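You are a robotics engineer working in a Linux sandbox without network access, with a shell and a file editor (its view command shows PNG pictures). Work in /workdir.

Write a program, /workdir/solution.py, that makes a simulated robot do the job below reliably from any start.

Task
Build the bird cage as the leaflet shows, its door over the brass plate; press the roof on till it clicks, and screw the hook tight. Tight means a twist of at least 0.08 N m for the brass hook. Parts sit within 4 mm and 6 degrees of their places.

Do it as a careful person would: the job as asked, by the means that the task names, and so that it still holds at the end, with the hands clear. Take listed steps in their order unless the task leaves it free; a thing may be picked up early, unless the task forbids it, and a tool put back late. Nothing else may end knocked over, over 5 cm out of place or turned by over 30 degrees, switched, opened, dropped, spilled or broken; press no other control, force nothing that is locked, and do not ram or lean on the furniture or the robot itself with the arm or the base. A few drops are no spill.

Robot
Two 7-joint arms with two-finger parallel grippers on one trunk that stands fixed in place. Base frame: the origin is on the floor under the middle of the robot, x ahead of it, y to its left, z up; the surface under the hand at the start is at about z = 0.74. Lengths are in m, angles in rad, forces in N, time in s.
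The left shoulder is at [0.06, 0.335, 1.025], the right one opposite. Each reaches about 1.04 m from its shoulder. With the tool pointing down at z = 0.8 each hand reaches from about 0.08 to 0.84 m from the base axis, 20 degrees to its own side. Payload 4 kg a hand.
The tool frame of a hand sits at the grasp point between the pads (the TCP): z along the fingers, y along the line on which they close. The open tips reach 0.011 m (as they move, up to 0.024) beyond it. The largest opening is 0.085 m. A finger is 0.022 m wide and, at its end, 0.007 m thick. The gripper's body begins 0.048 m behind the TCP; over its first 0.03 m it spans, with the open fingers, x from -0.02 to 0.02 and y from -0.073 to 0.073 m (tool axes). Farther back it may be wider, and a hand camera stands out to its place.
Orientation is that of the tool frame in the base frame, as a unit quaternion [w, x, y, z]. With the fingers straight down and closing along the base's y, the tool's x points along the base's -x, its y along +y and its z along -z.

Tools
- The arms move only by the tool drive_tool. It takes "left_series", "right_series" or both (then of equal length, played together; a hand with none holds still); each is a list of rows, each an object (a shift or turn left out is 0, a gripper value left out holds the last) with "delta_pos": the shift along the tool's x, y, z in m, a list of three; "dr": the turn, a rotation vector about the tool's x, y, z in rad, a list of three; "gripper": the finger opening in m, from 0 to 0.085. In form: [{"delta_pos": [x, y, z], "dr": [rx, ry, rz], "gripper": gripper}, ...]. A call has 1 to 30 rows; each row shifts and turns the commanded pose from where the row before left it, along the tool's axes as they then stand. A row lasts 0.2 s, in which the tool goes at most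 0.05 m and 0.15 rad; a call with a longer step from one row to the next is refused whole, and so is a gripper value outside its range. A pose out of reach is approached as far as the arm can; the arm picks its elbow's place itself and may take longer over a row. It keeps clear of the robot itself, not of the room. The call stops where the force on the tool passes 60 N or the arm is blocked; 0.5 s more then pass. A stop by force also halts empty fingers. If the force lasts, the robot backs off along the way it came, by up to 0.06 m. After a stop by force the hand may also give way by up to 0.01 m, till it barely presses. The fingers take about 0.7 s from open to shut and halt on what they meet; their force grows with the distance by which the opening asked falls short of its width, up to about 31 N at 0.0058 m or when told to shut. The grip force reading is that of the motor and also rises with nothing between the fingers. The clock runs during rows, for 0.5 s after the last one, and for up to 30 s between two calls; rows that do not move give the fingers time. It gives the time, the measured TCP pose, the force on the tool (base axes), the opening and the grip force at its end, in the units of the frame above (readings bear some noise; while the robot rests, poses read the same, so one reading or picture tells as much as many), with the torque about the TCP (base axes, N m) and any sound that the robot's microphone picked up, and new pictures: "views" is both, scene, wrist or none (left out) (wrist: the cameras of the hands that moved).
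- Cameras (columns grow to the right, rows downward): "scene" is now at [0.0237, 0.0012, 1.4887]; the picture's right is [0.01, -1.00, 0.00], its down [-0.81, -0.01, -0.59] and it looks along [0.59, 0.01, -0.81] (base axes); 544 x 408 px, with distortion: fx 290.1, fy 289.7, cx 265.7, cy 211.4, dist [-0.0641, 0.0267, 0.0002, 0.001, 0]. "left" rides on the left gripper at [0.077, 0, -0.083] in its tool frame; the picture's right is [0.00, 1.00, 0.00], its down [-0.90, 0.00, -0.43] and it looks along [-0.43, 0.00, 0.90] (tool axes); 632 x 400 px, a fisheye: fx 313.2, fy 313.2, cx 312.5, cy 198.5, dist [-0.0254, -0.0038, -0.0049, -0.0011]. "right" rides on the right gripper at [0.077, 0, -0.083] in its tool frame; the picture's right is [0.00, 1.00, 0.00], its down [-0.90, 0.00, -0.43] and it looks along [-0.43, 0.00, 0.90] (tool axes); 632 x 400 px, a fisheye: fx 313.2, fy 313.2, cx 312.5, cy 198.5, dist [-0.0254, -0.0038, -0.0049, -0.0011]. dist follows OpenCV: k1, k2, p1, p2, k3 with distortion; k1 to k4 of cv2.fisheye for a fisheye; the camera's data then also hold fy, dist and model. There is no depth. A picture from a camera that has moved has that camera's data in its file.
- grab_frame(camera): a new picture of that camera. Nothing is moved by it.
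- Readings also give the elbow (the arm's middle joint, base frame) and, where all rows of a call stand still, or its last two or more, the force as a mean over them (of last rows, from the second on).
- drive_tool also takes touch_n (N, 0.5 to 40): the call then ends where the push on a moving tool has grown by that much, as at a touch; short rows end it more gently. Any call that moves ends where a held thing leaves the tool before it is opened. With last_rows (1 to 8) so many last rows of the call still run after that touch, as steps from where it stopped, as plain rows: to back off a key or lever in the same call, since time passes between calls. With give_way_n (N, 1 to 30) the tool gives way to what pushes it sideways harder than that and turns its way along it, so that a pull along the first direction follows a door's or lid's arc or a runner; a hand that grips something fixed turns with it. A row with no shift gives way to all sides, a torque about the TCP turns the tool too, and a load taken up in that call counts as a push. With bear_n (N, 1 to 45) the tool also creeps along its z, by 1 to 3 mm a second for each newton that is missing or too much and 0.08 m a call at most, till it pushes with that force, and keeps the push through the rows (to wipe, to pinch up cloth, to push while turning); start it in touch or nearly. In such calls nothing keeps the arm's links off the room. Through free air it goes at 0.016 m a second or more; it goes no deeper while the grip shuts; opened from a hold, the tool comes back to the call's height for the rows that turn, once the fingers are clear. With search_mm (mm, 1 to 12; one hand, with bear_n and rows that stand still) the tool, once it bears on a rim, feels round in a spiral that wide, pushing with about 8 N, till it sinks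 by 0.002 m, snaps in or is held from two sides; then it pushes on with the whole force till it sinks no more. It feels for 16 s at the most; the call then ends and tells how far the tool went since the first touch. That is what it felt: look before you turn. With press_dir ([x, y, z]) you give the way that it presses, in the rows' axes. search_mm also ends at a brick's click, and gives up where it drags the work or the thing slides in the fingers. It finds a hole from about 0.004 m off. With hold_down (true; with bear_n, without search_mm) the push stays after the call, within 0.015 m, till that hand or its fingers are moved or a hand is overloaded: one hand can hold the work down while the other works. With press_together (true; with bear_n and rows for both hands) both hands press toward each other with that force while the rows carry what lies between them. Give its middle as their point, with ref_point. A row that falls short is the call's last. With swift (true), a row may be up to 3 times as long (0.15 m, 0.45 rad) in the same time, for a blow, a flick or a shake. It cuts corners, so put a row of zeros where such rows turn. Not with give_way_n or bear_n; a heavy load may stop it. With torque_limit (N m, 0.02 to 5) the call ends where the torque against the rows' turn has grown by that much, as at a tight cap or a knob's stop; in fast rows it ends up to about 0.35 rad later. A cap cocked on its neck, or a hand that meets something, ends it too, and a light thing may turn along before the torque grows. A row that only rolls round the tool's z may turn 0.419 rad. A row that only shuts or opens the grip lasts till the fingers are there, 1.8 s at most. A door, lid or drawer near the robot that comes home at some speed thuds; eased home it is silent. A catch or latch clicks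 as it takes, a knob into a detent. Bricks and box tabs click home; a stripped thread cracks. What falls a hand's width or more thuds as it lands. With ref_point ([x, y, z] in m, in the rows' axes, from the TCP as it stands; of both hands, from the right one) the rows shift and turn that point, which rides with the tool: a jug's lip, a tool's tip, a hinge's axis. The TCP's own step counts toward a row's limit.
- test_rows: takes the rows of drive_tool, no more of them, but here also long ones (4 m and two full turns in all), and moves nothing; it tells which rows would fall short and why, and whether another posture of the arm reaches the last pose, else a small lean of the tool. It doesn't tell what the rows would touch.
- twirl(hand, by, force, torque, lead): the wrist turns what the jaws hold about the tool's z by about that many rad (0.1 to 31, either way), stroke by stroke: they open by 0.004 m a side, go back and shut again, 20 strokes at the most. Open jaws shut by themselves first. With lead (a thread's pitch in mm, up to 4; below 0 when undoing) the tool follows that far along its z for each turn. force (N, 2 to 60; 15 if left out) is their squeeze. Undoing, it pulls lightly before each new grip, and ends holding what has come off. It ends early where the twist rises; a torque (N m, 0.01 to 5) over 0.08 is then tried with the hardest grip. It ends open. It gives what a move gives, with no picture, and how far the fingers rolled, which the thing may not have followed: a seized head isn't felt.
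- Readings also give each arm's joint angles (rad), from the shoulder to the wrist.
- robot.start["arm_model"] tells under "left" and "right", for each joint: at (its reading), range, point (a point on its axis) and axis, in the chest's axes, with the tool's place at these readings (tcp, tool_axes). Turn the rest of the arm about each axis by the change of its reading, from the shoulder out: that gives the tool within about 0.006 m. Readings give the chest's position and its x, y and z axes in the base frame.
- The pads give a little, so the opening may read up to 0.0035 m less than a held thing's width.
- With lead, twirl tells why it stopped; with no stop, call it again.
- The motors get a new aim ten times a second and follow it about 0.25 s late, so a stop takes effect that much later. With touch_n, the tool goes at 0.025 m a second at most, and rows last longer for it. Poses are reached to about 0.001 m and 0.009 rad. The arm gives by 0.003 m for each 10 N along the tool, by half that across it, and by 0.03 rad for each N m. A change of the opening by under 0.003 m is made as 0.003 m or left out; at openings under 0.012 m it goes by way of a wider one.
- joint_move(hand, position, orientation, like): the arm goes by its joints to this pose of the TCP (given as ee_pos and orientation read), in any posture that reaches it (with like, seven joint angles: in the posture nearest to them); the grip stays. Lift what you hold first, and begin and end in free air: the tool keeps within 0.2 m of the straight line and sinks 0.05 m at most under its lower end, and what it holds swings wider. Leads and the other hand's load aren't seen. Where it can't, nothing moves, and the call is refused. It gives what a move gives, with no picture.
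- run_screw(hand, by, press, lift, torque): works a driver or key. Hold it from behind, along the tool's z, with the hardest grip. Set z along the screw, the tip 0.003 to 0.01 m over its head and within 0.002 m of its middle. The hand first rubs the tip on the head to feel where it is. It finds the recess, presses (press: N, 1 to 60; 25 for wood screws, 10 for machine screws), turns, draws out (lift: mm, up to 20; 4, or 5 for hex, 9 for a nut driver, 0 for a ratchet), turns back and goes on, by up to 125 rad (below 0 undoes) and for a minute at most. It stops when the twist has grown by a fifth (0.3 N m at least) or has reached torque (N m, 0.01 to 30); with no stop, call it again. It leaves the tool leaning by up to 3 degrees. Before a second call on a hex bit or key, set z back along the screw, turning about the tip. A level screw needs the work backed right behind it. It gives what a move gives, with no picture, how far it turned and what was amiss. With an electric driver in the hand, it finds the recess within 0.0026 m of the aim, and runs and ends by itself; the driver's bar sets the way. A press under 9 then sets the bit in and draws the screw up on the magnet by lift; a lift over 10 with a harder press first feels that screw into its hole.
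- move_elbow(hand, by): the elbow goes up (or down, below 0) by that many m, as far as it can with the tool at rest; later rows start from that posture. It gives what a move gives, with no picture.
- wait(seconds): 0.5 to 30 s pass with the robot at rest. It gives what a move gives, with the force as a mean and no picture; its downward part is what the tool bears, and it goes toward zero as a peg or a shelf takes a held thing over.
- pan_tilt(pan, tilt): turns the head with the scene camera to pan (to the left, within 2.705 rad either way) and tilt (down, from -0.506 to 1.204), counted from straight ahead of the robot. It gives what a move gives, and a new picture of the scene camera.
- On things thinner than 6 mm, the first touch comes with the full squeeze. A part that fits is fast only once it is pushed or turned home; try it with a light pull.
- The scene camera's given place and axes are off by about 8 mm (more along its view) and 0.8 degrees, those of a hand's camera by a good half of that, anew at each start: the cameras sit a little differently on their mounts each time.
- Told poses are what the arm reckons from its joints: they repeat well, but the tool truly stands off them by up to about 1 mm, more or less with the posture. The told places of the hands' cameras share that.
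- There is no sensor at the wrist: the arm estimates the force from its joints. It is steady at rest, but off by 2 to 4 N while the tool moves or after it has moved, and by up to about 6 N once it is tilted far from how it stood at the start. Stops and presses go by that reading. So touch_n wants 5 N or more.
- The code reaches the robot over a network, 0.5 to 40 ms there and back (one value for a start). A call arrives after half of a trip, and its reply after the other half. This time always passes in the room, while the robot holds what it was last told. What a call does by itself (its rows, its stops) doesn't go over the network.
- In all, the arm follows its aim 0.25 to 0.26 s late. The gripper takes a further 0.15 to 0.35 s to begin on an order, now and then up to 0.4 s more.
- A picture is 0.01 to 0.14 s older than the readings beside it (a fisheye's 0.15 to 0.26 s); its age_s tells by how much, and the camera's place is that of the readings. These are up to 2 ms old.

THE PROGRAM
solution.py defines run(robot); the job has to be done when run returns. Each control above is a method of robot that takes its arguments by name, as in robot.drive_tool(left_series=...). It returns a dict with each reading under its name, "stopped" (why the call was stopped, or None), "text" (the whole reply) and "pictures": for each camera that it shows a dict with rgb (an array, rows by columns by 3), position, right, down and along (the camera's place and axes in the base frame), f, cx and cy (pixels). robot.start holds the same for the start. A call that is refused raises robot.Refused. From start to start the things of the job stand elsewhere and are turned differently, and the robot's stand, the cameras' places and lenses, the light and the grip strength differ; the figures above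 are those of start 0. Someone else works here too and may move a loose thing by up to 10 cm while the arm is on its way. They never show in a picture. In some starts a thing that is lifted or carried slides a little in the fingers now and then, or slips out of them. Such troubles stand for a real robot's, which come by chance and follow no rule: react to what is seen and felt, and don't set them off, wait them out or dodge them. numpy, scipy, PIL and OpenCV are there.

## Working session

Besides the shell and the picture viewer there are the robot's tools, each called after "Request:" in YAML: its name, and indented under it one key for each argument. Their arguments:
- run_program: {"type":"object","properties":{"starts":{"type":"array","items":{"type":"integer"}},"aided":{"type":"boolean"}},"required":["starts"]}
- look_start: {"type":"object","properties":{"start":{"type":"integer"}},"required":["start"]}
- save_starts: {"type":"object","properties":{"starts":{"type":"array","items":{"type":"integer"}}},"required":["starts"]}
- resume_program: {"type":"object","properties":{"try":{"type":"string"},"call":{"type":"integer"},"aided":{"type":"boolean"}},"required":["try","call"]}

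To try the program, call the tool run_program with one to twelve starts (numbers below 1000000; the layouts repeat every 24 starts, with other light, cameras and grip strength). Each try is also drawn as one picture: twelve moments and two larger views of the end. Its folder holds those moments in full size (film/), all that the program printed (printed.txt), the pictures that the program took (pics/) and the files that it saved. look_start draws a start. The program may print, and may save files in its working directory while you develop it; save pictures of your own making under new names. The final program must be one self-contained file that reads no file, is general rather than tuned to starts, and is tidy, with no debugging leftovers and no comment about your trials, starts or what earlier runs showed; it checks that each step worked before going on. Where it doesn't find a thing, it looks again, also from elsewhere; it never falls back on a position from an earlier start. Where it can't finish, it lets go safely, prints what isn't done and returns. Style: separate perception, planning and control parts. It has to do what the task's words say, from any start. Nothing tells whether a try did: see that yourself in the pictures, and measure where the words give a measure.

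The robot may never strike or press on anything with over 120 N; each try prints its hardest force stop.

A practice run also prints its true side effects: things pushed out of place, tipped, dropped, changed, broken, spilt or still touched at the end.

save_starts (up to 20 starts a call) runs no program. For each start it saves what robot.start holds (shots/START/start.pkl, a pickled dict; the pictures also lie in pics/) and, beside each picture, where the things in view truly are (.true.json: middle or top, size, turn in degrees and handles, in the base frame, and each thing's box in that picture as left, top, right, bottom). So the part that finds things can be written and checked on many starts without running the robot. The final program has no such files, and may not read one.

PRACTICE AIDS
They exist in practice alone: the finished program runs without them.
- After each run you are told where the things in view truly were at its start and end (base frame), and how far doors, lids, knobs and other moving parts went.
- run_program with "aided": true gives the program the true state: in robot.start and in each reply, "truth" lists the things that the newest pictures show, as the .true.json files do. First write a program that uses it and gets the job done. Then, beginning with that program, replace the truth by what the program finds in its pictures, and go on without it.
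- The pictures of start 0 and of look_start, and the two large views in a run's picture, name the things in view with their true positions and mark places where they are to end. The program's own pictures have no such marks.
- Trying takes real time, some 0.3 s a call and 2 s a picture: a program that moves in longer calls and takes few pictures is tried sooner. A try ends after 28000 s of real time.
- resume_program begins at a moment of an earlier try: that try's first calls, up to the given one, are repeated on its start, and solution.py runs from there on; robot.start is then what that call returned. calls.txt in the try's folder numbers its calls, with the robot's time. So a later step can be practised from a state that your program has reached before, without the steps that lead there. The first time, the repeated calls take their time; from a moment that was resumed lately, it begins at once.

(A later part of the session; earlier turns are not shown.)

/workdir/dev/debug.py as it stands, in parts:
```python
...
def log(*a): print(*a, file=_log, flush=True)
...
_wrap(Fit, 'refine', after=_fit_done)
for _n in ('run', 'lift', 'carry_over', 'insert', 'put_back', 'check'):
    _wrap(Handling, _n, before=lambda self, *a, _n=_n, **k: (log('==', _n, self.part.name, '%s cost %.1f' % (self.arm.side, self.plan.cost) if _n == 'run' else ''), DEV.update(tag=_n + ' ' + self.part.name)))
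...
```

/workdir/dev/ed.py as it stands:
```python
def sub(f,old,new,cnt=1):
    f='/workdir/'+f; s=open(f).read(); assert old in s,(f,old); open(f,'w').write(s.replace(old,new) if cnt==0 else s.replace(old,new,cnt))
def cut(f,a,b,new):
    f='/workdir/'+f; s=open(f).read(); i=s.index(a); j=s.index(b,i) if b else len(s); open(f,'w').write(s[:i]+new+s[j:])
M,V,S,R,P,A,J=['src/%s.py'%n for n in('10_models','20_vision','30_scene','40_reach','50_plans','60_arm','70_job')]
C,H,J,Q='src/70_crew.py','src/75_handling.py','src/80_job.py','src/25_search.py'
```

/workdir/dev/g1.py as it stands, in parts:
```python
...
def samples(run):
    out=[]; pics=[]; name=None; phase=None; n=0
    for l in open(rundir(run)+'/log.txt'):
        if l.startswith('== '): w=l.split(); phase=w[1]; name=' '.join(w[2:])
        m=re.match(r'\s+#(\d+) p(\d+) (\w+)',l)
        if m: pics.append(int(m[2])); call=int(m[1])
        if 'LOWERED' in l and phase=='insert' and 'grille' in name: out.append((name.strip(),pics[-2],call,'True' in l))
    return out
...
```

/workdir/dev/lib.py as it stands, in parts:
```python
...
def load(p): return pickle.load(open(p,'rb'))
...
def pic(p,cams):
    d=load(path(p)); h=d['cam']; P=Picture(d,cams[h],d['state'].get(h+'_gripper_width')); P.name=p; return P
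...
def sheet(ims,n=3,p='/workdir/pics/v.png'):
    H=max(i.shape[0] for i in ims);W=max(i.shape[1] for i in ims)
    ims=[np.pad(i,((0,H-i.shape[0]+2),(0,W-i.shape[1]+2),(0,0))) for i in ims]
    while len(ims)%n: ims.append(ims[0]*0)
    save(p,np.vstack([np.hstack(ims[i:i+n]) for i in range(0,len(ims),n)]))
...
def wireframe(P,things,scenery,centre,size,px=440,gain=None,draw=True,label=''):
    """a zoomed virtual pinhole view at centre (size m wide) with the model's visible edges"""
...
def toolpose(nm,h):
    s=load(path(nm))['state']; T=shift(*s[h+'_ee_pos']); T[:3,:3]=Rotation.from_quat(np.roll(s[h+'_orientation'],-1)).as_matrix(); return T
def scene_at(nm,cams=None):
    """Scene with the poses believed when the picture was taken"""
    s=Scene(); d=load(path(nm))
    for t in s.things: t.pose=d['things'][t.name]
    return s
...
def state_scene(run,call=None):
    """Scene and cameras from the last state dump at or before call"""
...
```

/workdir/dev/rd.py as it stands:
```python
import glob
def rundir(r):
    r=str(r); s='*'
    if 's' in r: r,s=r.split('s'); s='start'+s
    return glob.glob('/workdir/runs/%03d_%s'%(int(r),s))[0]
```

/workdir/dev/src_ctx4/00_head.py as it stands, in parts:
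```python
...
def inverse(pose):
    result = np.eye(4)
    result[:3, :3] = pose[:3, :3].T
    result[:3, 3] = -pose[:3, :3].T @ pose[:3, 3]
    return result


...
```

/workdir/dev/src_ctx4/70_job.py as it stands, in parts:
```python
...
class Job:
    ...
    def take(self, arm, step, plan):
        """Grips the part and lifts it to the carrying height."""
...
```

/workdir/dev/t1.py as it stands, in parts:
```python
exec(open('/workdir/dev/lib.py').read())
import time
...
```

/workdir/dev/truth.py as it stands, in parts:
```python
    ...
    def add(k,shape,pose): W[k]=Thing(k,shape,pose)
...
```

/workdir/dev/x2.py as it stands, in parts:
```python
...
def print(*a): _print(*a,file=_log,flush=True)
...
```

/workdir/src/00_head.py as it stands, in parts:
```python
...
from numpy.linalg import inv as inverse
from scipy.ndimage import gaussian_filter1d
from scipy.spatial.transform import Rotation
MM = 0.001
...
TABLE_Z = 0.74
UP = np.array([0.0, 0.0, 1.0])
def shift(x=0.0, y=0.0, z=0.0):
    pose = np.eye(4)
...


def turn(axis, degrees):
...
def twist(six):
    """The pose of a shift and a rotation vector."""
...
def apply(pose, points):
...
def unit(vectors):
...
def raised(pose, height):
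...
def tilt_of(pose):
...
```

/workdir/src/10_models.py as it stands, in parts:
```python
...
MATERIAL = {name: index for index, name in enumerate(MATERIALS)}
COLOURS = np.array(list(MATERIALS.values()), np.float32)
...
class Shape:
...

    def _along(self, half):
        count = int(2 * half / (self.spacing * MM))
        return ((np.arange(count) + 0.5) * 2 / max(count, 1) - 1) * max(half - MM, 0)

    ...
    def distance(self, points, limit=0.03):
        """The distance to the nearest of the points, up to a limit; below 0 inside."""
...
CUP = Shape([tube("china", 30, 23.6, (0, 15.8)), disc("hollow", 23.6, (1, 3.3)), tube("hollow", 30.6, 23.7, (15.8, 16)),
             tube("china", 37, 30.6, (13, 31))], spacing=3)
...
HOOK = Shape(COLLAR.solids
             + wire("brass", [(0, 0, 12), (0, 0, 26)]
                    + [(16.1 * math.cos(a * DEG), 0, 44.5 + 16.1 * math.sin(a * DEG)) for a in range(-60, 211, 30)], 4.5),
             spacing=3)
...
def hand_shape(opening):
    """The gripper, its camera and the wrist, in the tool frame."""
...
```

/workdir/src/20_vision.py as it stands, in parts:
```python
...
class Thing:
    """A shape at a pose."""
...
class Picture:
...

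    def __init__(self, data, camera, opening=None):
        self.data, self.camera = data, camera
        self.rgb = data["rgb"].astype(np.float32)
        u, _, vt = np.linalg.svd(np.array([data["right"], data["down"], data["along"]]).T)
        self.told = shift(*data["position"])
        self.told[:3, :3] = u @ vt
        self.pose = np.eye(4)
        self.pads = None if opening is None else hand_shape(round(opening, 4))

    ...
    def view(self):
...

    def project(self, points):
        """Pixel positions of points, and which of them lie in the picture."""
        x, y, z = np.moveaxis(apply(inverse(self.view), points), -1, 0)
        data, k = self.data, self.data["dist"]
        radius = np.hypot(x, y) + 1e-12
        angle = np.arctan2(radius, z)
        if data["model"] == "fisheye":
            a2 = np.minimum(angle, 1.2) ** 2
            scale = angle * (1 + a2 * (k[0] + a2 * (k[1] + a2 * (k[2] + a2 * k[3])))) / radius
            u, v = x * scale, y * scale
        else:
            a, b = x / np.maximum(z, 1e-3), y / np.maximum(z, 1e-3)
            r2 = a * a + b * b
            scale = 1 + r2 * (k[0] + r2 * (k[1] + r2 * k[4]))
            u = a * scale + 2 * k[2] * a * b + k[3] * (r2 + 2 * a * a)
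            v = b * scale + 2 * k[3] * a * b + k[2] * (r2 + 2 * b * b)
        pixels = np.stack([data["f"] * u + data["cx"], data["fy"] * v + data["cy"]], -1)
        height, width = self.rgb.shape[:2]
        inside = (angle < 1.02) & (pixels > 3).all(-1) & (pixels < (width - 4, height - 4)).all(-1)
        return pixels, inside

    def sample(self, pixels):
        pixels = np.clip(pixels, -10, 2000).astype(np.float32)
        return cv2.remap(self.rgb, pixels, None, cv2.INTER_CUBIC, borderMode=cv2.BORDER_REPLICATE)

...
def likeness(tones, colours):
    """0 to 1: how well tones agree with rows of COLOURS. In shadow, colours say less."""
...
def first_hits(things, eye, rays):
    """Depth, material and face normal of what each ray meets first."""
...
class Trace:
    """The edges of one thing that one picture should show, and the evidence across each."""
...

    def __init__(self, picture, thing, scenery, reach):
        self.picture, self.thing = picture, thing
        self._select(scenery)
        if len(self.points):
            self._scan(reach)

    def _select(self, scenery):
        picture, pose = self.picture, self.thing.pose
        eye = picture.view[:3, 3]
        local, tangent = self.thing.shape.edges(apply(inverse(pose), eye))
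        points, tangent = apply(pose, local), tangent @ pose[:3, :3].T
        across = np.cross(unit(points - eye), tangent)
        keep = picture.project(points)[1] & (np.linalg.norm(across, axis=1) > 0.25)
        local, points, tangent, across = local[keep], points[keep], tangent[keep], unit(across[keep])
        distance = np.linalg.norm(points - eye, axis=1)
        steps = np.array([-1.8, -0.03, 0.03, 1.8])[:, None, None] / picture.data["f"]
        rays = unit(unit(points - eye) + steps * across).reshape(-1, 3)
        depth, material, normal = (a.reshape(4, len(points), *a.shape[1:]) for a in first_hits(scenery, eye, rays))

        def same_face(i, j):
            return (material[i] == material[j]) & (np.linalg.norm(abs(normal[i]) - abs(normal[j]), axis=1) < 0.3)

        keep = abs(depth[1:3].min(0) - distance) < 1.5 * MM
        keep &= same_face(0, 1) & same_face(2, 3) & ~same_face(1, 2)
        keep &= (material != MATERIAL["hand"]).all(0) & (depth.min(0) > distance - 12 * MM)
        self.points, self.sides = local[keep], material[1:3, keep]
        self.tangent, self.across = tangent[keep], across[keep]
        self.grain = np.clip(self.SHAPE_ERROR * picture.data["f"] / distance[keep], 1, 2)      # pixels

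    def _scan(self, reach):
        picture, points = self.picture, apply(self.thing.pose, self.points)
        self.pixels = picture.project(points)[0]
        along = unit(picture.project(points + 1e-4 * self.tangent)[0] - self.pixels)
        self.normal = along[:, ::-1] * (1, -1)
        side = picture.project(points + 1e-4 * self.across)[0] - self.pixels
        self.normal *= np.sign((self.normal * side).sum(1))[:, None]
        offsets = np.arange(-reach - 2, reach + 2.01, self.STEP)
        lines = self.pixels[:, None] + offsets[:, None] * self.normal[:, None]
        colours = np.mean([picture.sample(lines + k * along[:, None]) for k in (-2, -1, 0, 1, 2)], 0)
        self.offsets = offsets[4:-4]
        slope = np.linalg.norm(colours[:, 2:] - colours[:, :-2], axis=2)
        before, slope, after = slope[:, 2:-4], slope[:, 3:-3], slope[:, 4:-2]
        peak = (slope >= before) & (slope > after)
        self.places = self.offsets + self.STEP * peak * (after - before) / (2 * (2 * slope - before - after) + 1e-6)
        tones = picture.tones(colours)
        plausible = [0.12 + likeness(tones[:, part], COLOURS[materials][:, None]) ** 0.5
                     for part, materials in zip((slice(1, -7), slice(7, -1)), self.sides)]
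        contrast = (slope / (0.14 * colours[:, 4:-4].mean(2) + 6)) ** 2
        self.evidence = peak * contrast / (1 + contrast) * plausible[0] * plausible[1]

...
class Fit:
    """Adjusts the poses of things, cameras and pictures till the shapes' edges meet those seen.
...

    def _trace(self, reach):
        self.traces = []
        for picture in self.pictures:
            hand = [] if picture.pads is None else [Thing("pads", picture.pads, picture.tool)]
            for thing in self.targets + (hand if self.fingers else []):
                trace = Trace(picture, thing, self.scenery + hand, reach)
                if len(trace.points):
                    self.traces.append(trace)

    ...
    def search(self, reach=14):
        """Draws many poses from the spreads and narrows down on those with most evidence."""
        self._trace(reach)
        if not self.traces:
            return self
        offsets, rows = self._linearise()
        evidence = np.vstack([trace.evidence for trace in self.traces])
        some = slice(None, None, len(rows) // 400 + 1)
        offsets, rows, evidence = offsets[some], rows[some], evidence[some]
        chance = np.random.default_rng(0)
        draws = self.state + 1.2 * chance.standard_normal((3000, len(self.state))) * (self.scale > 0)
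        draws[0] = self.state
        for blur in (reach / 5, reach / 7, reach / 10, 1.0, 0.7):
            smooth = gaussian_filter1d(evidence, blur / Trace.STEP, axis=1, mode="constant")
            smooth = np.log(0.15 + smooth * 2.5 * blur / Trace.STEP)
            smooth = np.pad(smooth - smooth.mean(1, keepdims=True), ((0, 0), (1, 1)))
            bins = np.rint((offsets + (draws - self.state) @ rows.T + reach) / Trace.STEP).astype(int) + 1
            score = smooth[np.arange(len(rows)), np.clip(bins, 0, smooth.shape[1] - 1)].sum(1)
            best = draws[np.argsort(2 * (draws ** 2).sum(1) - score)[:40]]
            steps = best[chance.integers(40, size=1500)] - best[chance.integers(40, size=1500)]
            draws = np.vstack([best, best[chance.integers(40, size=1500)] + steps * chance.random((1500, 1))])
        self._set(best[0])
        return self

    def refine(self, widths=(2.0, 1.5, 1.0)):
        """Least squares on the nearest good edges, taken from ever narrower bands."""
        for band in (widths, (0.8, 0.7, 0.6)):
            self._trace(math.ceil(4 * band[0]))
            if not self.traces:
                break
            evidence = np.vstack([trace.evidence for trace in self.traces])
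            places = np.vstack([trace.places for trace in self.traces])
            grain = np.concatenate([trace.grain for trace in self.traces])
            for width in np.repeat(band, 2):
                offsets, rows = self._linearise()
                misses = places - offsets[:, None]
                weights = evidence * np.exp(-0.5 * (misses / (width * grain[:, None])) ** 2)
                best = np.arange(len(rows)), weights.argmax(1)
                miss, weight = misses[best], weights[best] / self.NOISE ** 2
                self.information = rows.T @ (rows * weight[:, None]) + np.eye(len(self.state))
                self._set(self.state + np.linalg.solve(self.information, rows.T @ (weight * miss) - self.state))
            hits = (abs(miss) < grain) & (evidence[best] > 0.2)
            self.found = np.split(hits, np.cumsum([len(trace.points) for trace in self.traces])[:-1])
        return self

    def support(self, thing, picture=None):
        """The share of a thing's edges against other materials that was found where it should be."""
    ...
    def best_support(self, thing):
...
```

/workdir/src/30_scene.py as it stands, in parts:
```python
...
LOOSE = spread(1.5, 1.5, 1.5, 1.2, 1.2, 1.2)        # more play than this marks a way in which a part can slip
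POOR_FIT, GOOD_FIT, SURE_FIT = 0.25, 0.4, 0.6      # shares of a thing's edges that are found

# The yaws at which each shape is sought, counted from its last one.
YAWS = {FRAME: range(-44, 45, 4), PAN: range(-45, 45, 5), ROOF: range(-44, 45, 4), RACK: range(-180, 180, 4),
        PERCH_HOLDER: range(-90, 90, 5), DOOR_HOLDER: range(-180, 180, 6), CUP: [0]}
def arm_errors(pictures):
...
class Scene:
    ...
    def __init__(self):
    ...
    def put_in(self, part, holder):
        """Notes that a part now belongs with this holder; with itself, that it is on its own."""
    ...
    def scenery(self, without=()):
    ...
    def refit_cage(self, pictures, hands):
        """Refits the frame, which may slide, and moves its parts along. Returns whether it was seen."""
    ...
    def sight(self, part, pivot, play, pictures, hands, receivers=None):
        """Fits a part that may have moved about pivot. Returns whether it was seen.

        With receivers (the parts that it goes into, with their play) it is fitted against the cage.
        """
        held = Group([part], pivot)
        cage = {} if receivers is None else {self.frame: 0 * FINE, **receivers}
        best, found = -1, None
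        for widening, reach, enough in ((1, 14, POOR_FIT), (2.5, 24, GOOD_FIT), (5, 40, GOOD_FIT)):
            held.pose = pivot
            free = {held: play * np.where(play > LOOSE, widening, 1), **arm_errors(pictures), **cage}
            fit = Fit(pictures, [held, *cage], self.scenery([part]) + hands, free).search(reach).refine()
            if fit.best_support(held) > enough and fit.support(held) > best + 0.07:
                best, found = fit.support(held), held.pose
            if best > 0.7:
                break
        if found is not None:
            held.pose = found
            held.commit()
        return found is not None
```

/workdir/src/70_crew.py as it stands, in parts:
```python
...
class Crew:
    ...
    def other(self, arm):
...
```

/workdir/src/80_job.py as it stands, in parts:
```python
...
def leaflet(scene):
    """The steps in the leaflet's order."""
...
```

View /workdir/pics/v.png

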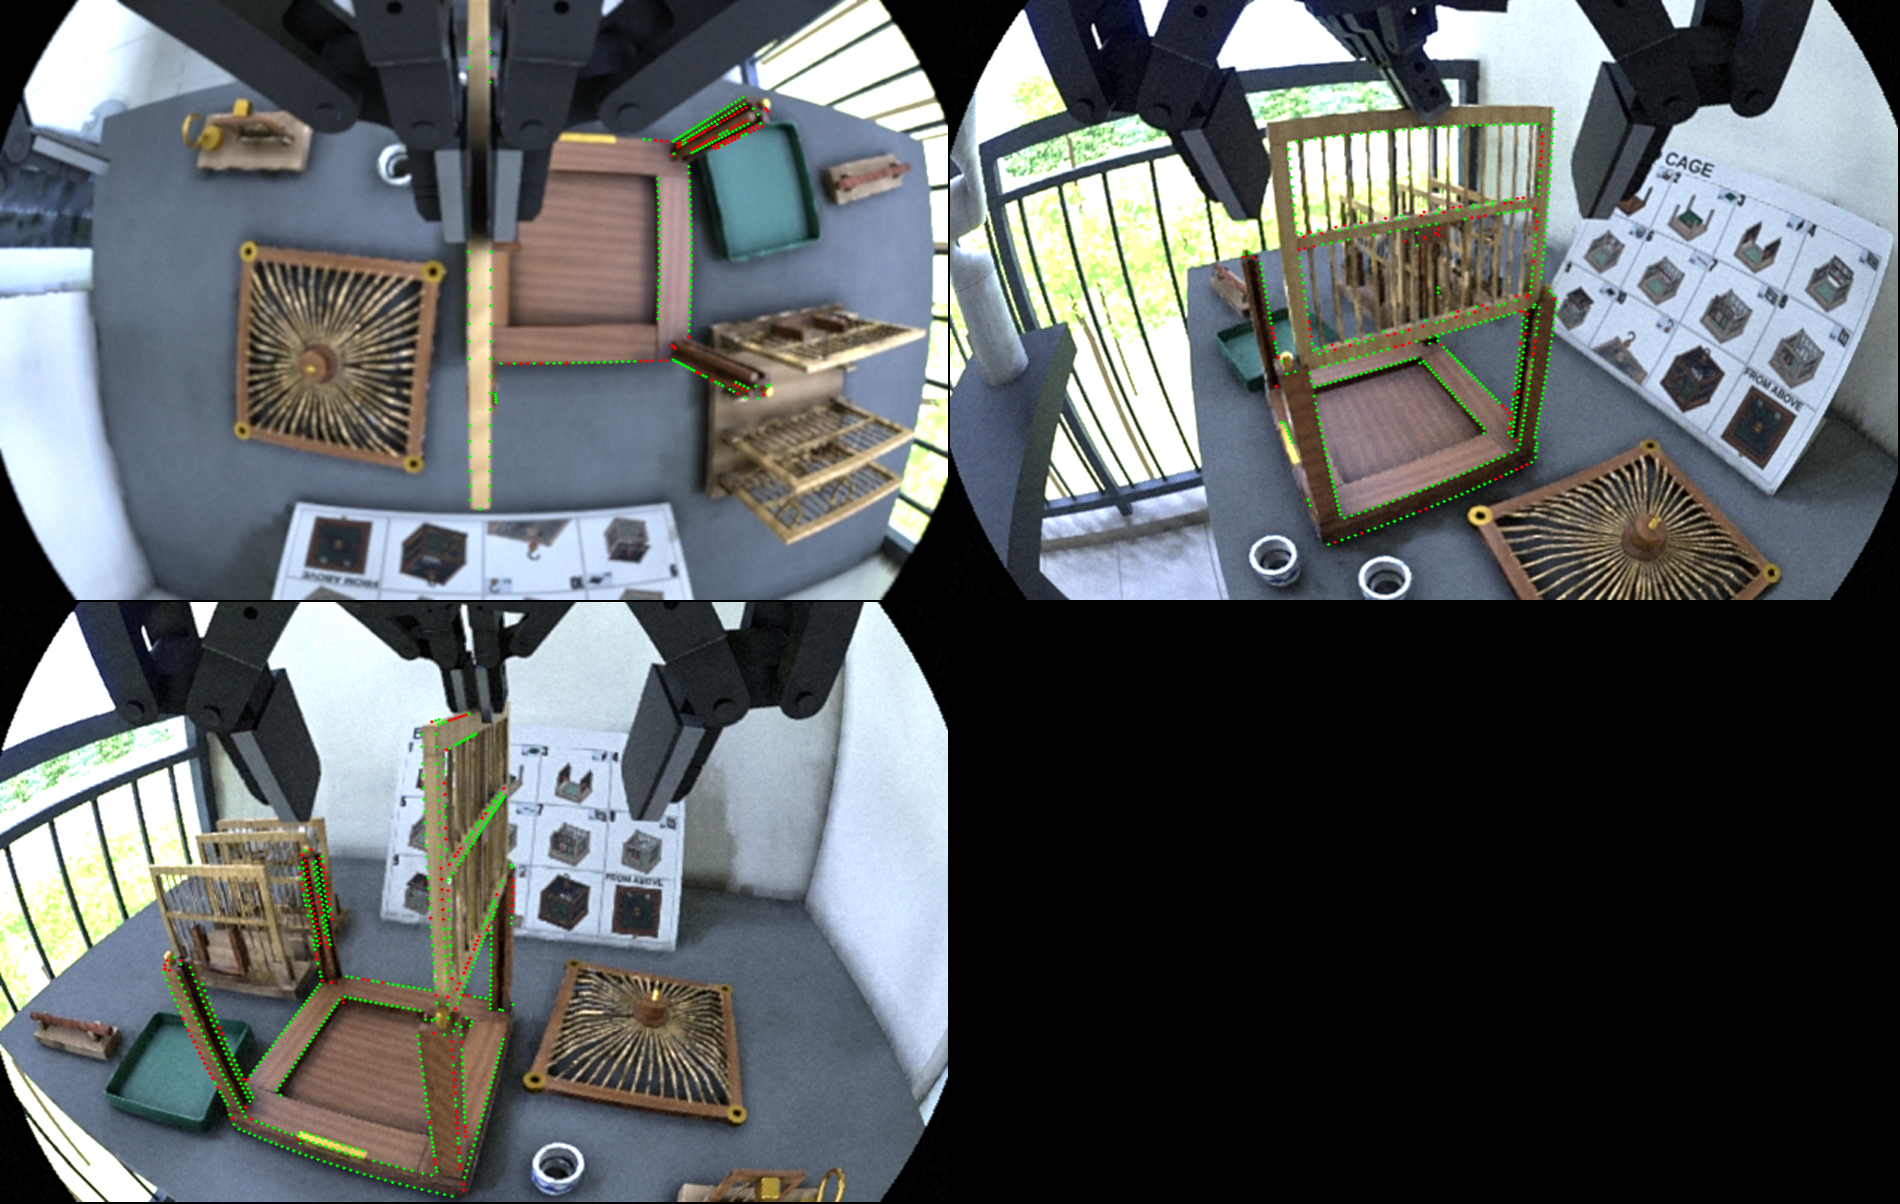

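```bash
cd /workdir && cat > dev/b1.py <<'E'
"""benchmark: recover from slides in the fingers on recorded sights"""
exec(open('/workdir/dev/lib.py').read())
import time,re,collections
def sights(run,tag='carry_over'):
    L=open(rundir(run)+'/log.txt').read().split('\n'); out=[]; cur=[]; seen=set()
    for l in L:
        m=re.match(r'\s+#(\d+) (p\d+) (left|right) (\w+) (.*)',l)
        if m: cur.append(m.groups())
        elif 'HOLD' in l:
            if cur and cur[0][3]==tag and cur[0][4] not in seen: seen.add(cur[0][4]); out.append(cur)
            cur=[]
        elif l.startswith('=='): cur=[]
    return out
rng=np.random.default_rng(1); res=collections.defaultdict(list)
for run in sys.argv[1].split(','):
  for cur in sights(run,'insert'):
    name=cur[0][4]
    if len(sys.argv)>2 and not re.search(sys.argv[2],name): continue
    s0,cams=state_scene(run,int(cur[0][0])); nms=[f'{run}/{c[1]}' for c in cur]; P=[pic(nm,cams) for nm in nms]
    s=scene_at(nms[0]); by={t.name:t for t in s.things}; s.holders={by[h.name]:[by[p.name] for p in ps] for h,ps in s0.holders.items()}
    g=by[name]; s.put_in(g,g); step=[st for st in leaflet(s) if st.part is g][0]; h=cur[0][2]
    T=toolpose(nms[0],h); hands=[Thing('h',P[0].pads,T)]; s.refit_cage(P,hands); keep={t:t.pose for t in s.things}
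    s.sight(g,T,step.slip,P,hands,step.receivers); true=g.pose; ext=np.linalg.norm(g.shape.high-g.shape.low)
    for k in range(3):
        for t,p in keep.items(): t.pose=p
        d=(0.006,0.012,0.019)[k]*(1 if 'grille' in name else 0.6); a=rng.random(); way=unit(a*T[:3,2]-(1-a)*UP)*d
        g.pose=T@turn('y',rng.normal()*(3 if ext>.1 else 6))@inverse(T)@shift(*-way)@true; t=time.time()
        ok=s.sight(g,T,step.slip,P,hands,step.receivers)
        c=np.array([g.shape.low,g.shape.high])*((0,0,1) if g.shape in (CUP,HOOK) else 1)
        e=np.linalg.norm(apply(g.pose,c)-apply(true,c),axis=1).max()*1000
        res[name.replace('first ','').replace('second ','')].append((e if ok else 99,time.time()-t))
for n,v in res.items(): print(f'{n:14s}',' '.join('%4.1f'%x[0] for x in v),' t=%.1f'%np.mean([x[1] for x in v]))
E
cd dev; (OMP_NUM_THREADS=1 python3 b1.py 33s2,33s4 > /tmp/a.txt &  OMP_NUM_THREADS=1 python3 b1.py 33s6,33s9 > /tmp/b.txt; wait); cat /tmp/a.txt /tmp/b.txt
```

```text
floor pan       0.6  0.6  1.1  1.7  2.1  1.8  t=2.1
side grille     0.2  0.2  0.2  0.2  0.1  0.1  0.1  0.1  0.1  0.2  0.2  0.3  t=2.5
back grille     0.2  0.3  0.3  0.1  0.1  0.3  t=2.8
seed cup        1.1  0.8  1.6  0.3  0.7  2.6  0.1  0.2  0.6  0.2  0.2  0.6  t=1.5
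perch           0.3  0.4 15.7  0.2  0.3  5.5  t=4.2
front grille    0.2  0.2  0.3  0.2  0.4  0.5  t=3.0
sliding door    6.1 99.0 99.0  0.4  1.1  9.5  t=5.1
roof            0.8  0.9  0.7  0.5  0.4  0.5  t=4.3
hook            0.2  7.0 99.0  0.5  7.5 10.8  t=5.7
floor pan       1.5  4.8  5.2  0.8  0.7  0.5  t=2.0
side grille     0.1  0.2  0.2  0.2  0.2  0.2  0.2  0.5  0.7  0.1 12.4  0.4  t=2.7
back grille     0.1  0.3  0.6  0.1  0.2  0.4  t=3.6
seed cup        0.4  0.3  0.4  0.3  0.6  0.2  0.3  0.6  1.3  0.3  0.5  0.6  t=1.7
perch           3.0  5.6 14.6  0.1  0.7 19.7  t=3.8
front grille    0.2  0.3  0.4  0.2  0.2  0.3  t=3.2
sliding door    7.5  9.7 10.7  3.5 11.0 11.4  t=5.1
roof            1.4  1.8  2.0  1.2  1.4  1.6  t=5.9
hook            0.8  1.0 12.3  0.8  0.7 12.6  t=5.7
```

```bash
cd /workdir && cp -r src dev/src_ctx9 && cat > dev/t2.py <<'E'
exec(open('dev/ed.py').read())
sub(V,'''    def __init__(self, picture, thing, scenery, reach):
        self.picture, self.thing = picture, thing
        self._select(scenery)
        if len(self.points):
            self._scan(reach)
''','''    def __init__(self, picture, thing, scenery, reach, coarse):
        self.picture, self.thing = picture, thing
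        self._select(scenery)
        if len(self.points):
            self._scan(reach, np.clip(0.22 / self.distance, 1, 4)[:, None] if coarse else 1)
''')
sub(V,'''        self.tangent, self.across = tangent[keep], across[keep]
        self.grain = np.clip(self.SHAPE_ERROR * picture.data["f"] / distance[keep], 1, 2)      # pixels

    def _scan(self, reach):
''','''        self.tangent, self.across, self.distance = tangent[keep], across[keep], distance[keep]
        self.grain = np.clip(self.SHAPE_ERROR * picture.data["f"] / self.distance, 1, 2)       # pixels

    def _scan(self, reach, stride):
        """Looks across each edge, as far as reach times stride pixels."""
''')
sub(V,'''        self.normal = along[:, ::-1] * (1, -1)
        side = picture.project(points + 1e-4 * self.across)[0] - self.pixels
        self.normal *= np.sign((self.normal * side).sum(1))[:, None]
        offsets = np.arange(-reach - 2, reach + 2.01, self.STEP)
        lines = self.pixels[:, None] + offsets[:, None] * self.normal[:, None]
''','''        normal = along[:, ::-1] * (1, -1)
        side = picture.project(points + 1e-4 * self.across)[0] - self.pixels
        normal *= np.sign((normal * side).sum(1))[:, None]
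        self.normal = normal / stride
        offsets = np.arange(-reach - 2, reach + 2.01, self.STEP)
        lines = self.pixels[:, None] + offsets[:, None] * (normal * stride)[:, None]
''')
sub(V,'''    def _trace(self, reach):
        self.traces = []
        for picture in self.pictures:
            hand = [] if picture.pads is None else [Thing("pads", picture.pads, picture.tool)]
            for thing in self.targets + (hand if self.fingers else []):
                trace = Trace(picture, thing, self.scenery + hand, reach)
''','''    def _trace(self, targets, reach, coarse=False):
        self.traces = []
        for picture in self.pictures:
            hand = [Thing("pads", picture.pads, picture.tool)]
            for thing in targets + (hand if self.fingers else []):
                trace = Trace(picture, thing, self.scenery + hand, reach, coarse and thing in targets)
''')
sub(V,'''        self._trace(reach)
        if not self.traces:''','''        self._trace(self.targets[:1], reach, coarse=True)
        if not self.traces:''')
sub(V,'''            self._trace(math.ceil(4 * band[0]))''','''            self._trace(self.targets, math.ceil(4 * band[0]))''')
sub(V,'''        """Draws many poses from the spreads and narrows down on those with most evidence."""''','''        """Draws many poses from the spreads and narrows down on those with most evidence for the first target."""''')
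sub(V,'def __init__(self, data, camera, opening=None):','def __init__(self, data, camera, opening):')
sub(V,'self.pads = None if opening is None else hand_shape(round(opening, 4))','self.pads = hand_shape(round(opening, 4))')
cut(S,'        best, found = -1, None\n        for widening','        if found is not None:\n            held.pose','''        best, found = -1, None
        for sag, widening, reach, enough in SLIDES:
            held.pose = raised(pivot, -sag * MM)
            free = {held: play * np.where(play > LOOSE, widening, 1), **arm_errors(pictures), **cage}
            fit = Fit(pictures, [held, *cage], self.scenery([part]) + hands, free).search(reach).refine()
            if fit.best_support(held) > enough and fit.support(held) > best + 0.07:
                best, found = fit.support(held), held.pose
            if best > 0.7:
                break
''')
sub(S,'''
# The yaws at which''','''# Guesses at a part's slide in the fingers: how far down (mm), the widening of its play, the reach of the
# search (pixels) and the support needed.
SLIDES = [(0, 1, 14, POOR_FIT), (0, 2.5, 22, GOOD_FIT), (7, 2, 18, GOOD_FIT), (15, 2, 18, GOOD_FIT)]

# The yaws at which''')
E
python3 dev/t2.py; cd dev; (OMP_NUM_THREADS=1 python3 b1.py 33s2,33s4 > /tmp/a.txt &  OMP_NUM_THREADS=1 python3 b1.py 33s6,33s9 > /tmp/b.txt; wait); cat /tmp/a.txt /tmp/b.txt
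```

```text
floor pan       1.0  1.4  2.1  1.9  2.2  3.7  t=2.1
side grille     0.2  0.2  0.2  0.2  0.1  0.1  0.1  0.2  0.1  0.2  0.4  0.3  t=1.3
back grille     0.3  0.4  0.4  0.1  0.3  0.3  t=2.2
seed cup        1.0  1.3  1.9  0.3  2.1  2.3  0.1  0.2  0.5  0.2  0.2  0.5  t=1.0
perch           0.1  0.3  0.3  0.3  0.3  0.4  t=1.4
front grille    0.2  0.3  0.3  0.2  0.4  0.5  t=2.0
sliding door    0.1  0.2  0.3  0.2  0.4  0.3  t=4.5
roof            0.7  0.8  0.7  0.2  0.2  0.2  t=3.6
hook            0.3  0.2  0.4  0.5  0.4  0.5  t=4.1
floor pan       1.6  1.2  7.2  0.2  0.3  0.4  t=2.0
side grille     0.1  0.2  0.1  0.2  0.2  0.2  0.1  0.3  0.5  0.1  0.2  0.3  t=1.6
back grille     0.1  0.3  0.2  0.2  0.3  0.3  t=2.7
seed cup        0.3  0.3  0.4  0.2  0.5  0.7  0.3  0.7  2.0  0.3  0.5  0.8  t=1.0
perch           0.3  0.2  0.4  0.2  1.1  0.2  t=2.5
front grille    0.2  0.3  0.4  0.2  0.2  0.3  t=2.3
sliding door    0.9  0.3  0.3  1.1  1.8  1.3  t=4.4
roof            1.8  2.3  2.7  1.4  1.8  2.0  t=5.8
hook            1.5  0.4  0.2  0.8  0.7  0.6  t=5.3
```

```bash
cd /workdir && cat > dev/t2.py <<'E'
exec(open('dev/ed.py').read())
sub(V,'''    def sample(self, pixels):''','''    def rays(self, step):
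        """The direction of sight of every step-th pixel, as rows by columns."""
        data = self.data
        v, u = np.mgrid[:self.rgb.shape[0]:step, :self.rgb.shape[1]:step]
        flat = np.dstack([(u - data["cx"]) / data["f"], (v - data["cy"]) / data["fy"]])
        angles = np.linspace(0, 1.2, 100)
        angle = np.interp(np.linalg.norm(flat, axis=2, keepdims=True), self._bent(angles), angles)
        return np.dstack([unit(flat) * np.sin(angle), np.cos(angle)]) @ self.view[:3, :3].T

    def sample(self, pixels):''')
cut(V,'    def project(self, points):','    def rays(','''    def _bent(self, angle):
        """The fisheye lens: how far from the picture's middle an angle of sight falls, in focal lengths."""
        k, square = self.data["dist"], np.minimum(angle, 1.2) ** 2
        return angle * (1 + square * (k[0] + square * (k[1] + square * (k[2] + square * k[3]))))

    def project(self, points):
        """Pixel positions of points, and which of them lie in the picture."""
        x, y, z = np.moveaxis(apply(inverse(self.view), points), -1, 0)
        data, radius = self.data, np.hypot(x, y) + 1e-12
        angle = np.arctan2(radius, z)
        scale = self._bent(angle) / radius
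        pixels = np.stack([data["f"] * x * scale + data["cx"], data["fy"] * y * scale + data["cy"]], -1)
        height, width = self.rgb.shape[:2]
        inside = (angle < 1.02) & (pixels > 3).all(-1) & (pixels < (width - 4, height - 4)).all(-1)
        return pixels, inside

''')
sub(M,'''    def _along(self, half):''','''    def filling(self, count):
        """Points spread evenly over the bulk of the shape, thin bars left out."""
        chance = np.random.default_rng(0)
        sizes = np.sort(self.halves, axis=1)
        areas = sizes[:, 2] * sizes[:, 1] * (sizes[:, 1] > 1.6 * MM)
        some = chance.choice(len(areas), count, p=areas / areas.sum())
        local = chance.uniform(-1, 1, (count, 3))
        local[:, :2] /= np.maximum(np.linalg.norm(local[:, :2], axis=1) * self.round[some], 1)[:, None]
        return self.centres[some] + np.einsum("mij,mj->mi", self.axes[some], local * self.halves[some])

    def _along(self, half):''')
sub('src/00_head.py','import gaussian_filter1d','import gaussian_filter, gaussian_filter1d')
open('/workdir/src/25_search.py','a').write('''class Strays:
    """The space over the table, marked where the pictures show a shape's colours that no known thing accounts for."""
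    CELL = 0.004
    LOW, HIGH = np.array([0.38, -0.64, TABLE_Z - 0.008]), np.array([0.98, 0.58, TABLE_Z + 0.25])

    def __init__(self, shape, pictures, known):
        self.shape = shape
        cells = np.stack(np.meshgrid(*(np.arange(a, b, self.CELL) for a, b in zip(self.LOW, self.HIGH)), indexing="ij"), -1)
        total, views = np.zeros((2, *cells.shape[:3]), np.float32)
        for picture in pictures:
            odds, depth = self._odds(picture, known)
            for points, slab_total, slab_views in zip(cells, total, views):
                pixels, inside = picture.project(points)
                u, v = np.rint(pixels[inside]).astype(int).T
                clear = np.linalg.norm(points[inside] - picture.view[:3, 3], axis=1) < depth[v // 2, u // 2] + 2 * MM
                slab_total[inside] += clear * odds[v, u]
                slab_views[inside] += clear
        self.odds = (total - 1.5) / (views + 1.5)

    def _odds(self, picture, known):
        """At each pixel, the log odds of the shape's materials against those expected there, and the depth expected."""
        rays = picture.rays(2)
        depth, material, _ = first_hits(known + [Thing("hand", picture.pads, picture.tool)],
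                                        picture.view[:3, 3], rays.reshape(-1, 3))
        tones, material = picture.tones(cv2.GaussianBlur(picture.rgb, (0, 0), 0.6)), material.reshape(rays.shape[:2])
        own = np.max([likeness(tones, COLOURS[index]) for index in set(self.shape.materials) - {MATERIAL["hollow"]}], 0)
        expected = np.zeros_like(own)
        for index in np.unique(material):
            there = cv2.resize(cv2.dilate((material == index).astype(np.uint8), np.ones((3, 3))), own.shape[::-1])
            expected = np.maximum(expected, there * likeness(tones, COLOURS[index]))
        return np.log((own + 0.1) / (expected + 0.1)), depth.reshape(material.shape)

    def places(self, count):
        """The poses, turned any way, at which the shape covers most of what is marked, the best first."""
        chance, points = np.random.default_rng(0), self.shape.filling(160)
        middle = points.mean(0)
        points = points - middle
        radius = np.linalg.norm(points, axis=1).max()

        def scores(volume, turns, spots):
            cells = np.rint((points @ turns.as_matrix().transpose(0, 2, 1) + spots[:, None] - self.LOW) / self.CELL)
            return volume.take(np.ravel_multi_index(cells.astype(int).transpose(2, 0, 1), volume.shape, "clip")).mean(1)

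        # Many poses start with one of their points on a marked cell. They climb by chance steps; the worse ones drop out.
        marked = np.maximum(self.odds, 0).ravel().astype(float) ** 2 + 1e-9
        seeds = np.transpose(np.unravel_index(chance.choice(marked.size, 20000, p=marked / marked.sum()), self.odds.shape))
        turns = Rotation.random(len(seeds), random_state=0)
        spots = self.LOW + seeds * self.CELL - turns.apply(points[chance.integers(len(points), size=len(seeds))])
        for keep, stride in ((5000, 0.16), (1500, 0.1), (600, 0.05), (400, 0.025)):
            step = stride * (radius + 0.02)
            volume = gaussian_filter(np.maximum(self.odds, -1), 0.4 * step / self.CELL)
            best = np.argsort(-scores(volume, turns, spots))[:keep]
            turns, spots = turns[best], spots[best]
            score = scores(volume, turns, spots)
            for _ in range(30):
                shifts, spins = chance.normal(0, step, (2, keep, 3)) * chance.random((2, keep, 1))
                new_turns = Rotation.from_rotvec(spins / radius) * turns
                new_score = scores(volume, new_turns, spots + shifts)
                better = (new_score > score)[:, None]
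                turns = Rotation.from_quat(np.where(better, new_turns.as_quat(), turns.as_quat()))
                spots, score = spots + better * shifts, np.maximum(score, new_score)
        poses = []
        for index in np.argsort(-score):
            pose = twist(np.r_[spots[index], turns[index].as_rotvec()])
            if all(np.linalg.norm((pose - other)[:3, 3]) > 0.012 or pose[:3, 2] @ other[:3, 2] < 0.9 for other in poses):
                poses.append(pose)
                self.score = getattr(self, 'score', []) + [score[index]]
        return [pose @ shift(*-middle) for pose in poses[:count]]


''')
E
python3 dev/t2.py; cat > dev/b2.py <<'E'
"""benchmark: fallen parts"""
exec(open('/workdir/dev/lib.py').read())
import time,re
KEY={'floor pan':'floor pan','side grille':'side grille','back grille':'back grille','front grille':'front grille','seed cup':'seed cup','perch':'wooden perch','sliding door':'sliding door','hook':'brass hook','roof':'cage roof'}
def case(run,name):
    d=rundir(run); r=[r for r in load(d+'/drops.pkl') if name in r['name']][0]
    s,cams=state_scene(run,r['call']); part=[t for t in s.things if t.name==r['name']][0]
    P=[pic(f'{run}/p{p:03d}',cams) for p in r['pics']]
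    key=[v for k,v in KEY.items() if k in r['name']][0]
    T={(tuple(t['centre']),t['tilt']) for p in r['pics'] for t in load(f'{d}/p{p:03d}.pkl')['truth'] if t['name']==key}
    return s,part,P,r,sorted(T,key=lambda t:np.linalg.norm(np.array(t[0][:2])-r['spot'][:2]))
def centre(t,pose=None): return apply(t.pose if pose is None else pose,(t.shape.low+t.shape.high)/2)
E
cat > dev/t1.py <<'E'
exec(open('/workdir/dev/b2.py').read())
ims=[]
for run,name in (('34s0','side'),('34s2','back'),('34s7','front'),('34s0','first seed'),('34s6','door'),('34s2','perch')):
    s,part,P,r,T=case(run,name); t=time.time()
    S=Strays(part.shape,P,s.scenery([part])); t1=time.time(); poses=S.places(6); print(run,name,T[:2],'%.1f %.1f'%(t1-t,time.time()-t1))
    for p,sc in zip(poses,S.score): print('   ',centre(part,p).round(3).tolist(),'tilt %.0f'%tilt_of(p),'%.2f'%sc)
    part.pose=poses[0]; ext=np.linalg.norm(part.shape.high-part.shape.low)*1.3
    ims+=[wireframe(Q,[part],s.scenery(),centre(part),ext,380) for Q in (P[0],P[1])]
    im=np.clip(S.odds.max(2)*80+100,0,255).astype(np.uint8)[::-1,::-1]; ims.append(np.dstack([cv2.resize(im,None,fx=2,fy=2)]*3))
sheet(ims,3)
E
cd dev; OMP_NUM_THREADS=1 python3 t1.py
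```

```text
34s0 side [((0.73, 0.204, 0.816), 35), ((0.777, 0.218, 0.832), 2)] 6.1 1.4
    [0.717, 0.204, 0.824] tilt 143 0.29
    [0.729, 0.204, 0.815] tilt 36 0.28
    [0.72, 0.129, 0.826] tilt 141 0.18
    [0.73, 0.203, 0.815] tilt 134 0.18
    [0.719, 0.198, 0.825] tilt 29 0.17
    [0.717, 0.199, 0.832] tilt 148 0.15
34s2 back [((0.69, 0.247, 0.813), 90)] 5.5 1.4
    [0.694, 0.246, 0.813] tilt 86 0.43
    [0.694, 0.249, 0.764] tilt 90 0.41
    [0.694, 0.241, 0.812] tilt 94 0.37
    [0.689, 0.248, 0.777] tilt 93 0.37
    [0.705, 0.238, 0.805] tilt 80 0.35
    [0.692, 0.244, 0.767] tilt 85 0.34
34s7 front [((0.644, 0.387, 0.758), 85)] 5.2 1.6
    [0.645, 0.387, 0.758] tilt 84 1.37
    [0.647, 0.391, 0.768] tilt 96 1.00
    [0.671, 0.385, 0.767] tilt 75 0.91
    [0.638, 0.382, 0.77] tilt 100 0.90
    [0.641, 0.38, 0.772] tilt 72 0.89
    [0.65, 0.368, 0.764] tilt 90 0.83
34s0 first seed [] 6.6 1.6
    [0.923, -0.254, 0.776] tilt 89 0.27
    [0.923, -0.255, 0.779] tilt 148 0.27
    [0.925, -0.255, 0.777] tilt 74 0.27
    [0.927, -0.256, 0.777] tilt 93 0.27
    [0.924, -0.256, 0.776] tilt 118 0.27
    [0.928, -0.255, 0.776] tilt 36 0.27
34s6 door [((0.682, -0.504, 0.744), 74)] 6.0 1.6
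    [0.684, -0.504, 0.744] tilt 77 1.68
    [0.679, -0.506, 0.761] tilt 103 1.68
    [0.677, -0.507, 0.765] tilt 73 1.55
    [0.678, -0.502, 0.745] tilt 79 1.53
    [0.683, -0.505, 0.761] tilt 106 1.50
    [0.678, -0.502, 0.752] tilt 106 1.50
34s2 perch [((0.559, 0.388, 0.764), 84)] 5.1 1.5
    [0.56, 0.387, 0.765] tilt 39 1.44
    [0.559, 0.387, 0.765] tilt 100 1.41
    [0.561, 0.385, 0.764] tilt 16 1.41
    [0.559, 0.386, 0.764] tilt 126 1.41
    [0.561, 0.387, 0.762] tilt 72 1.40
    [0.559, 0.387, 0.764] tilt 123 1.40
```

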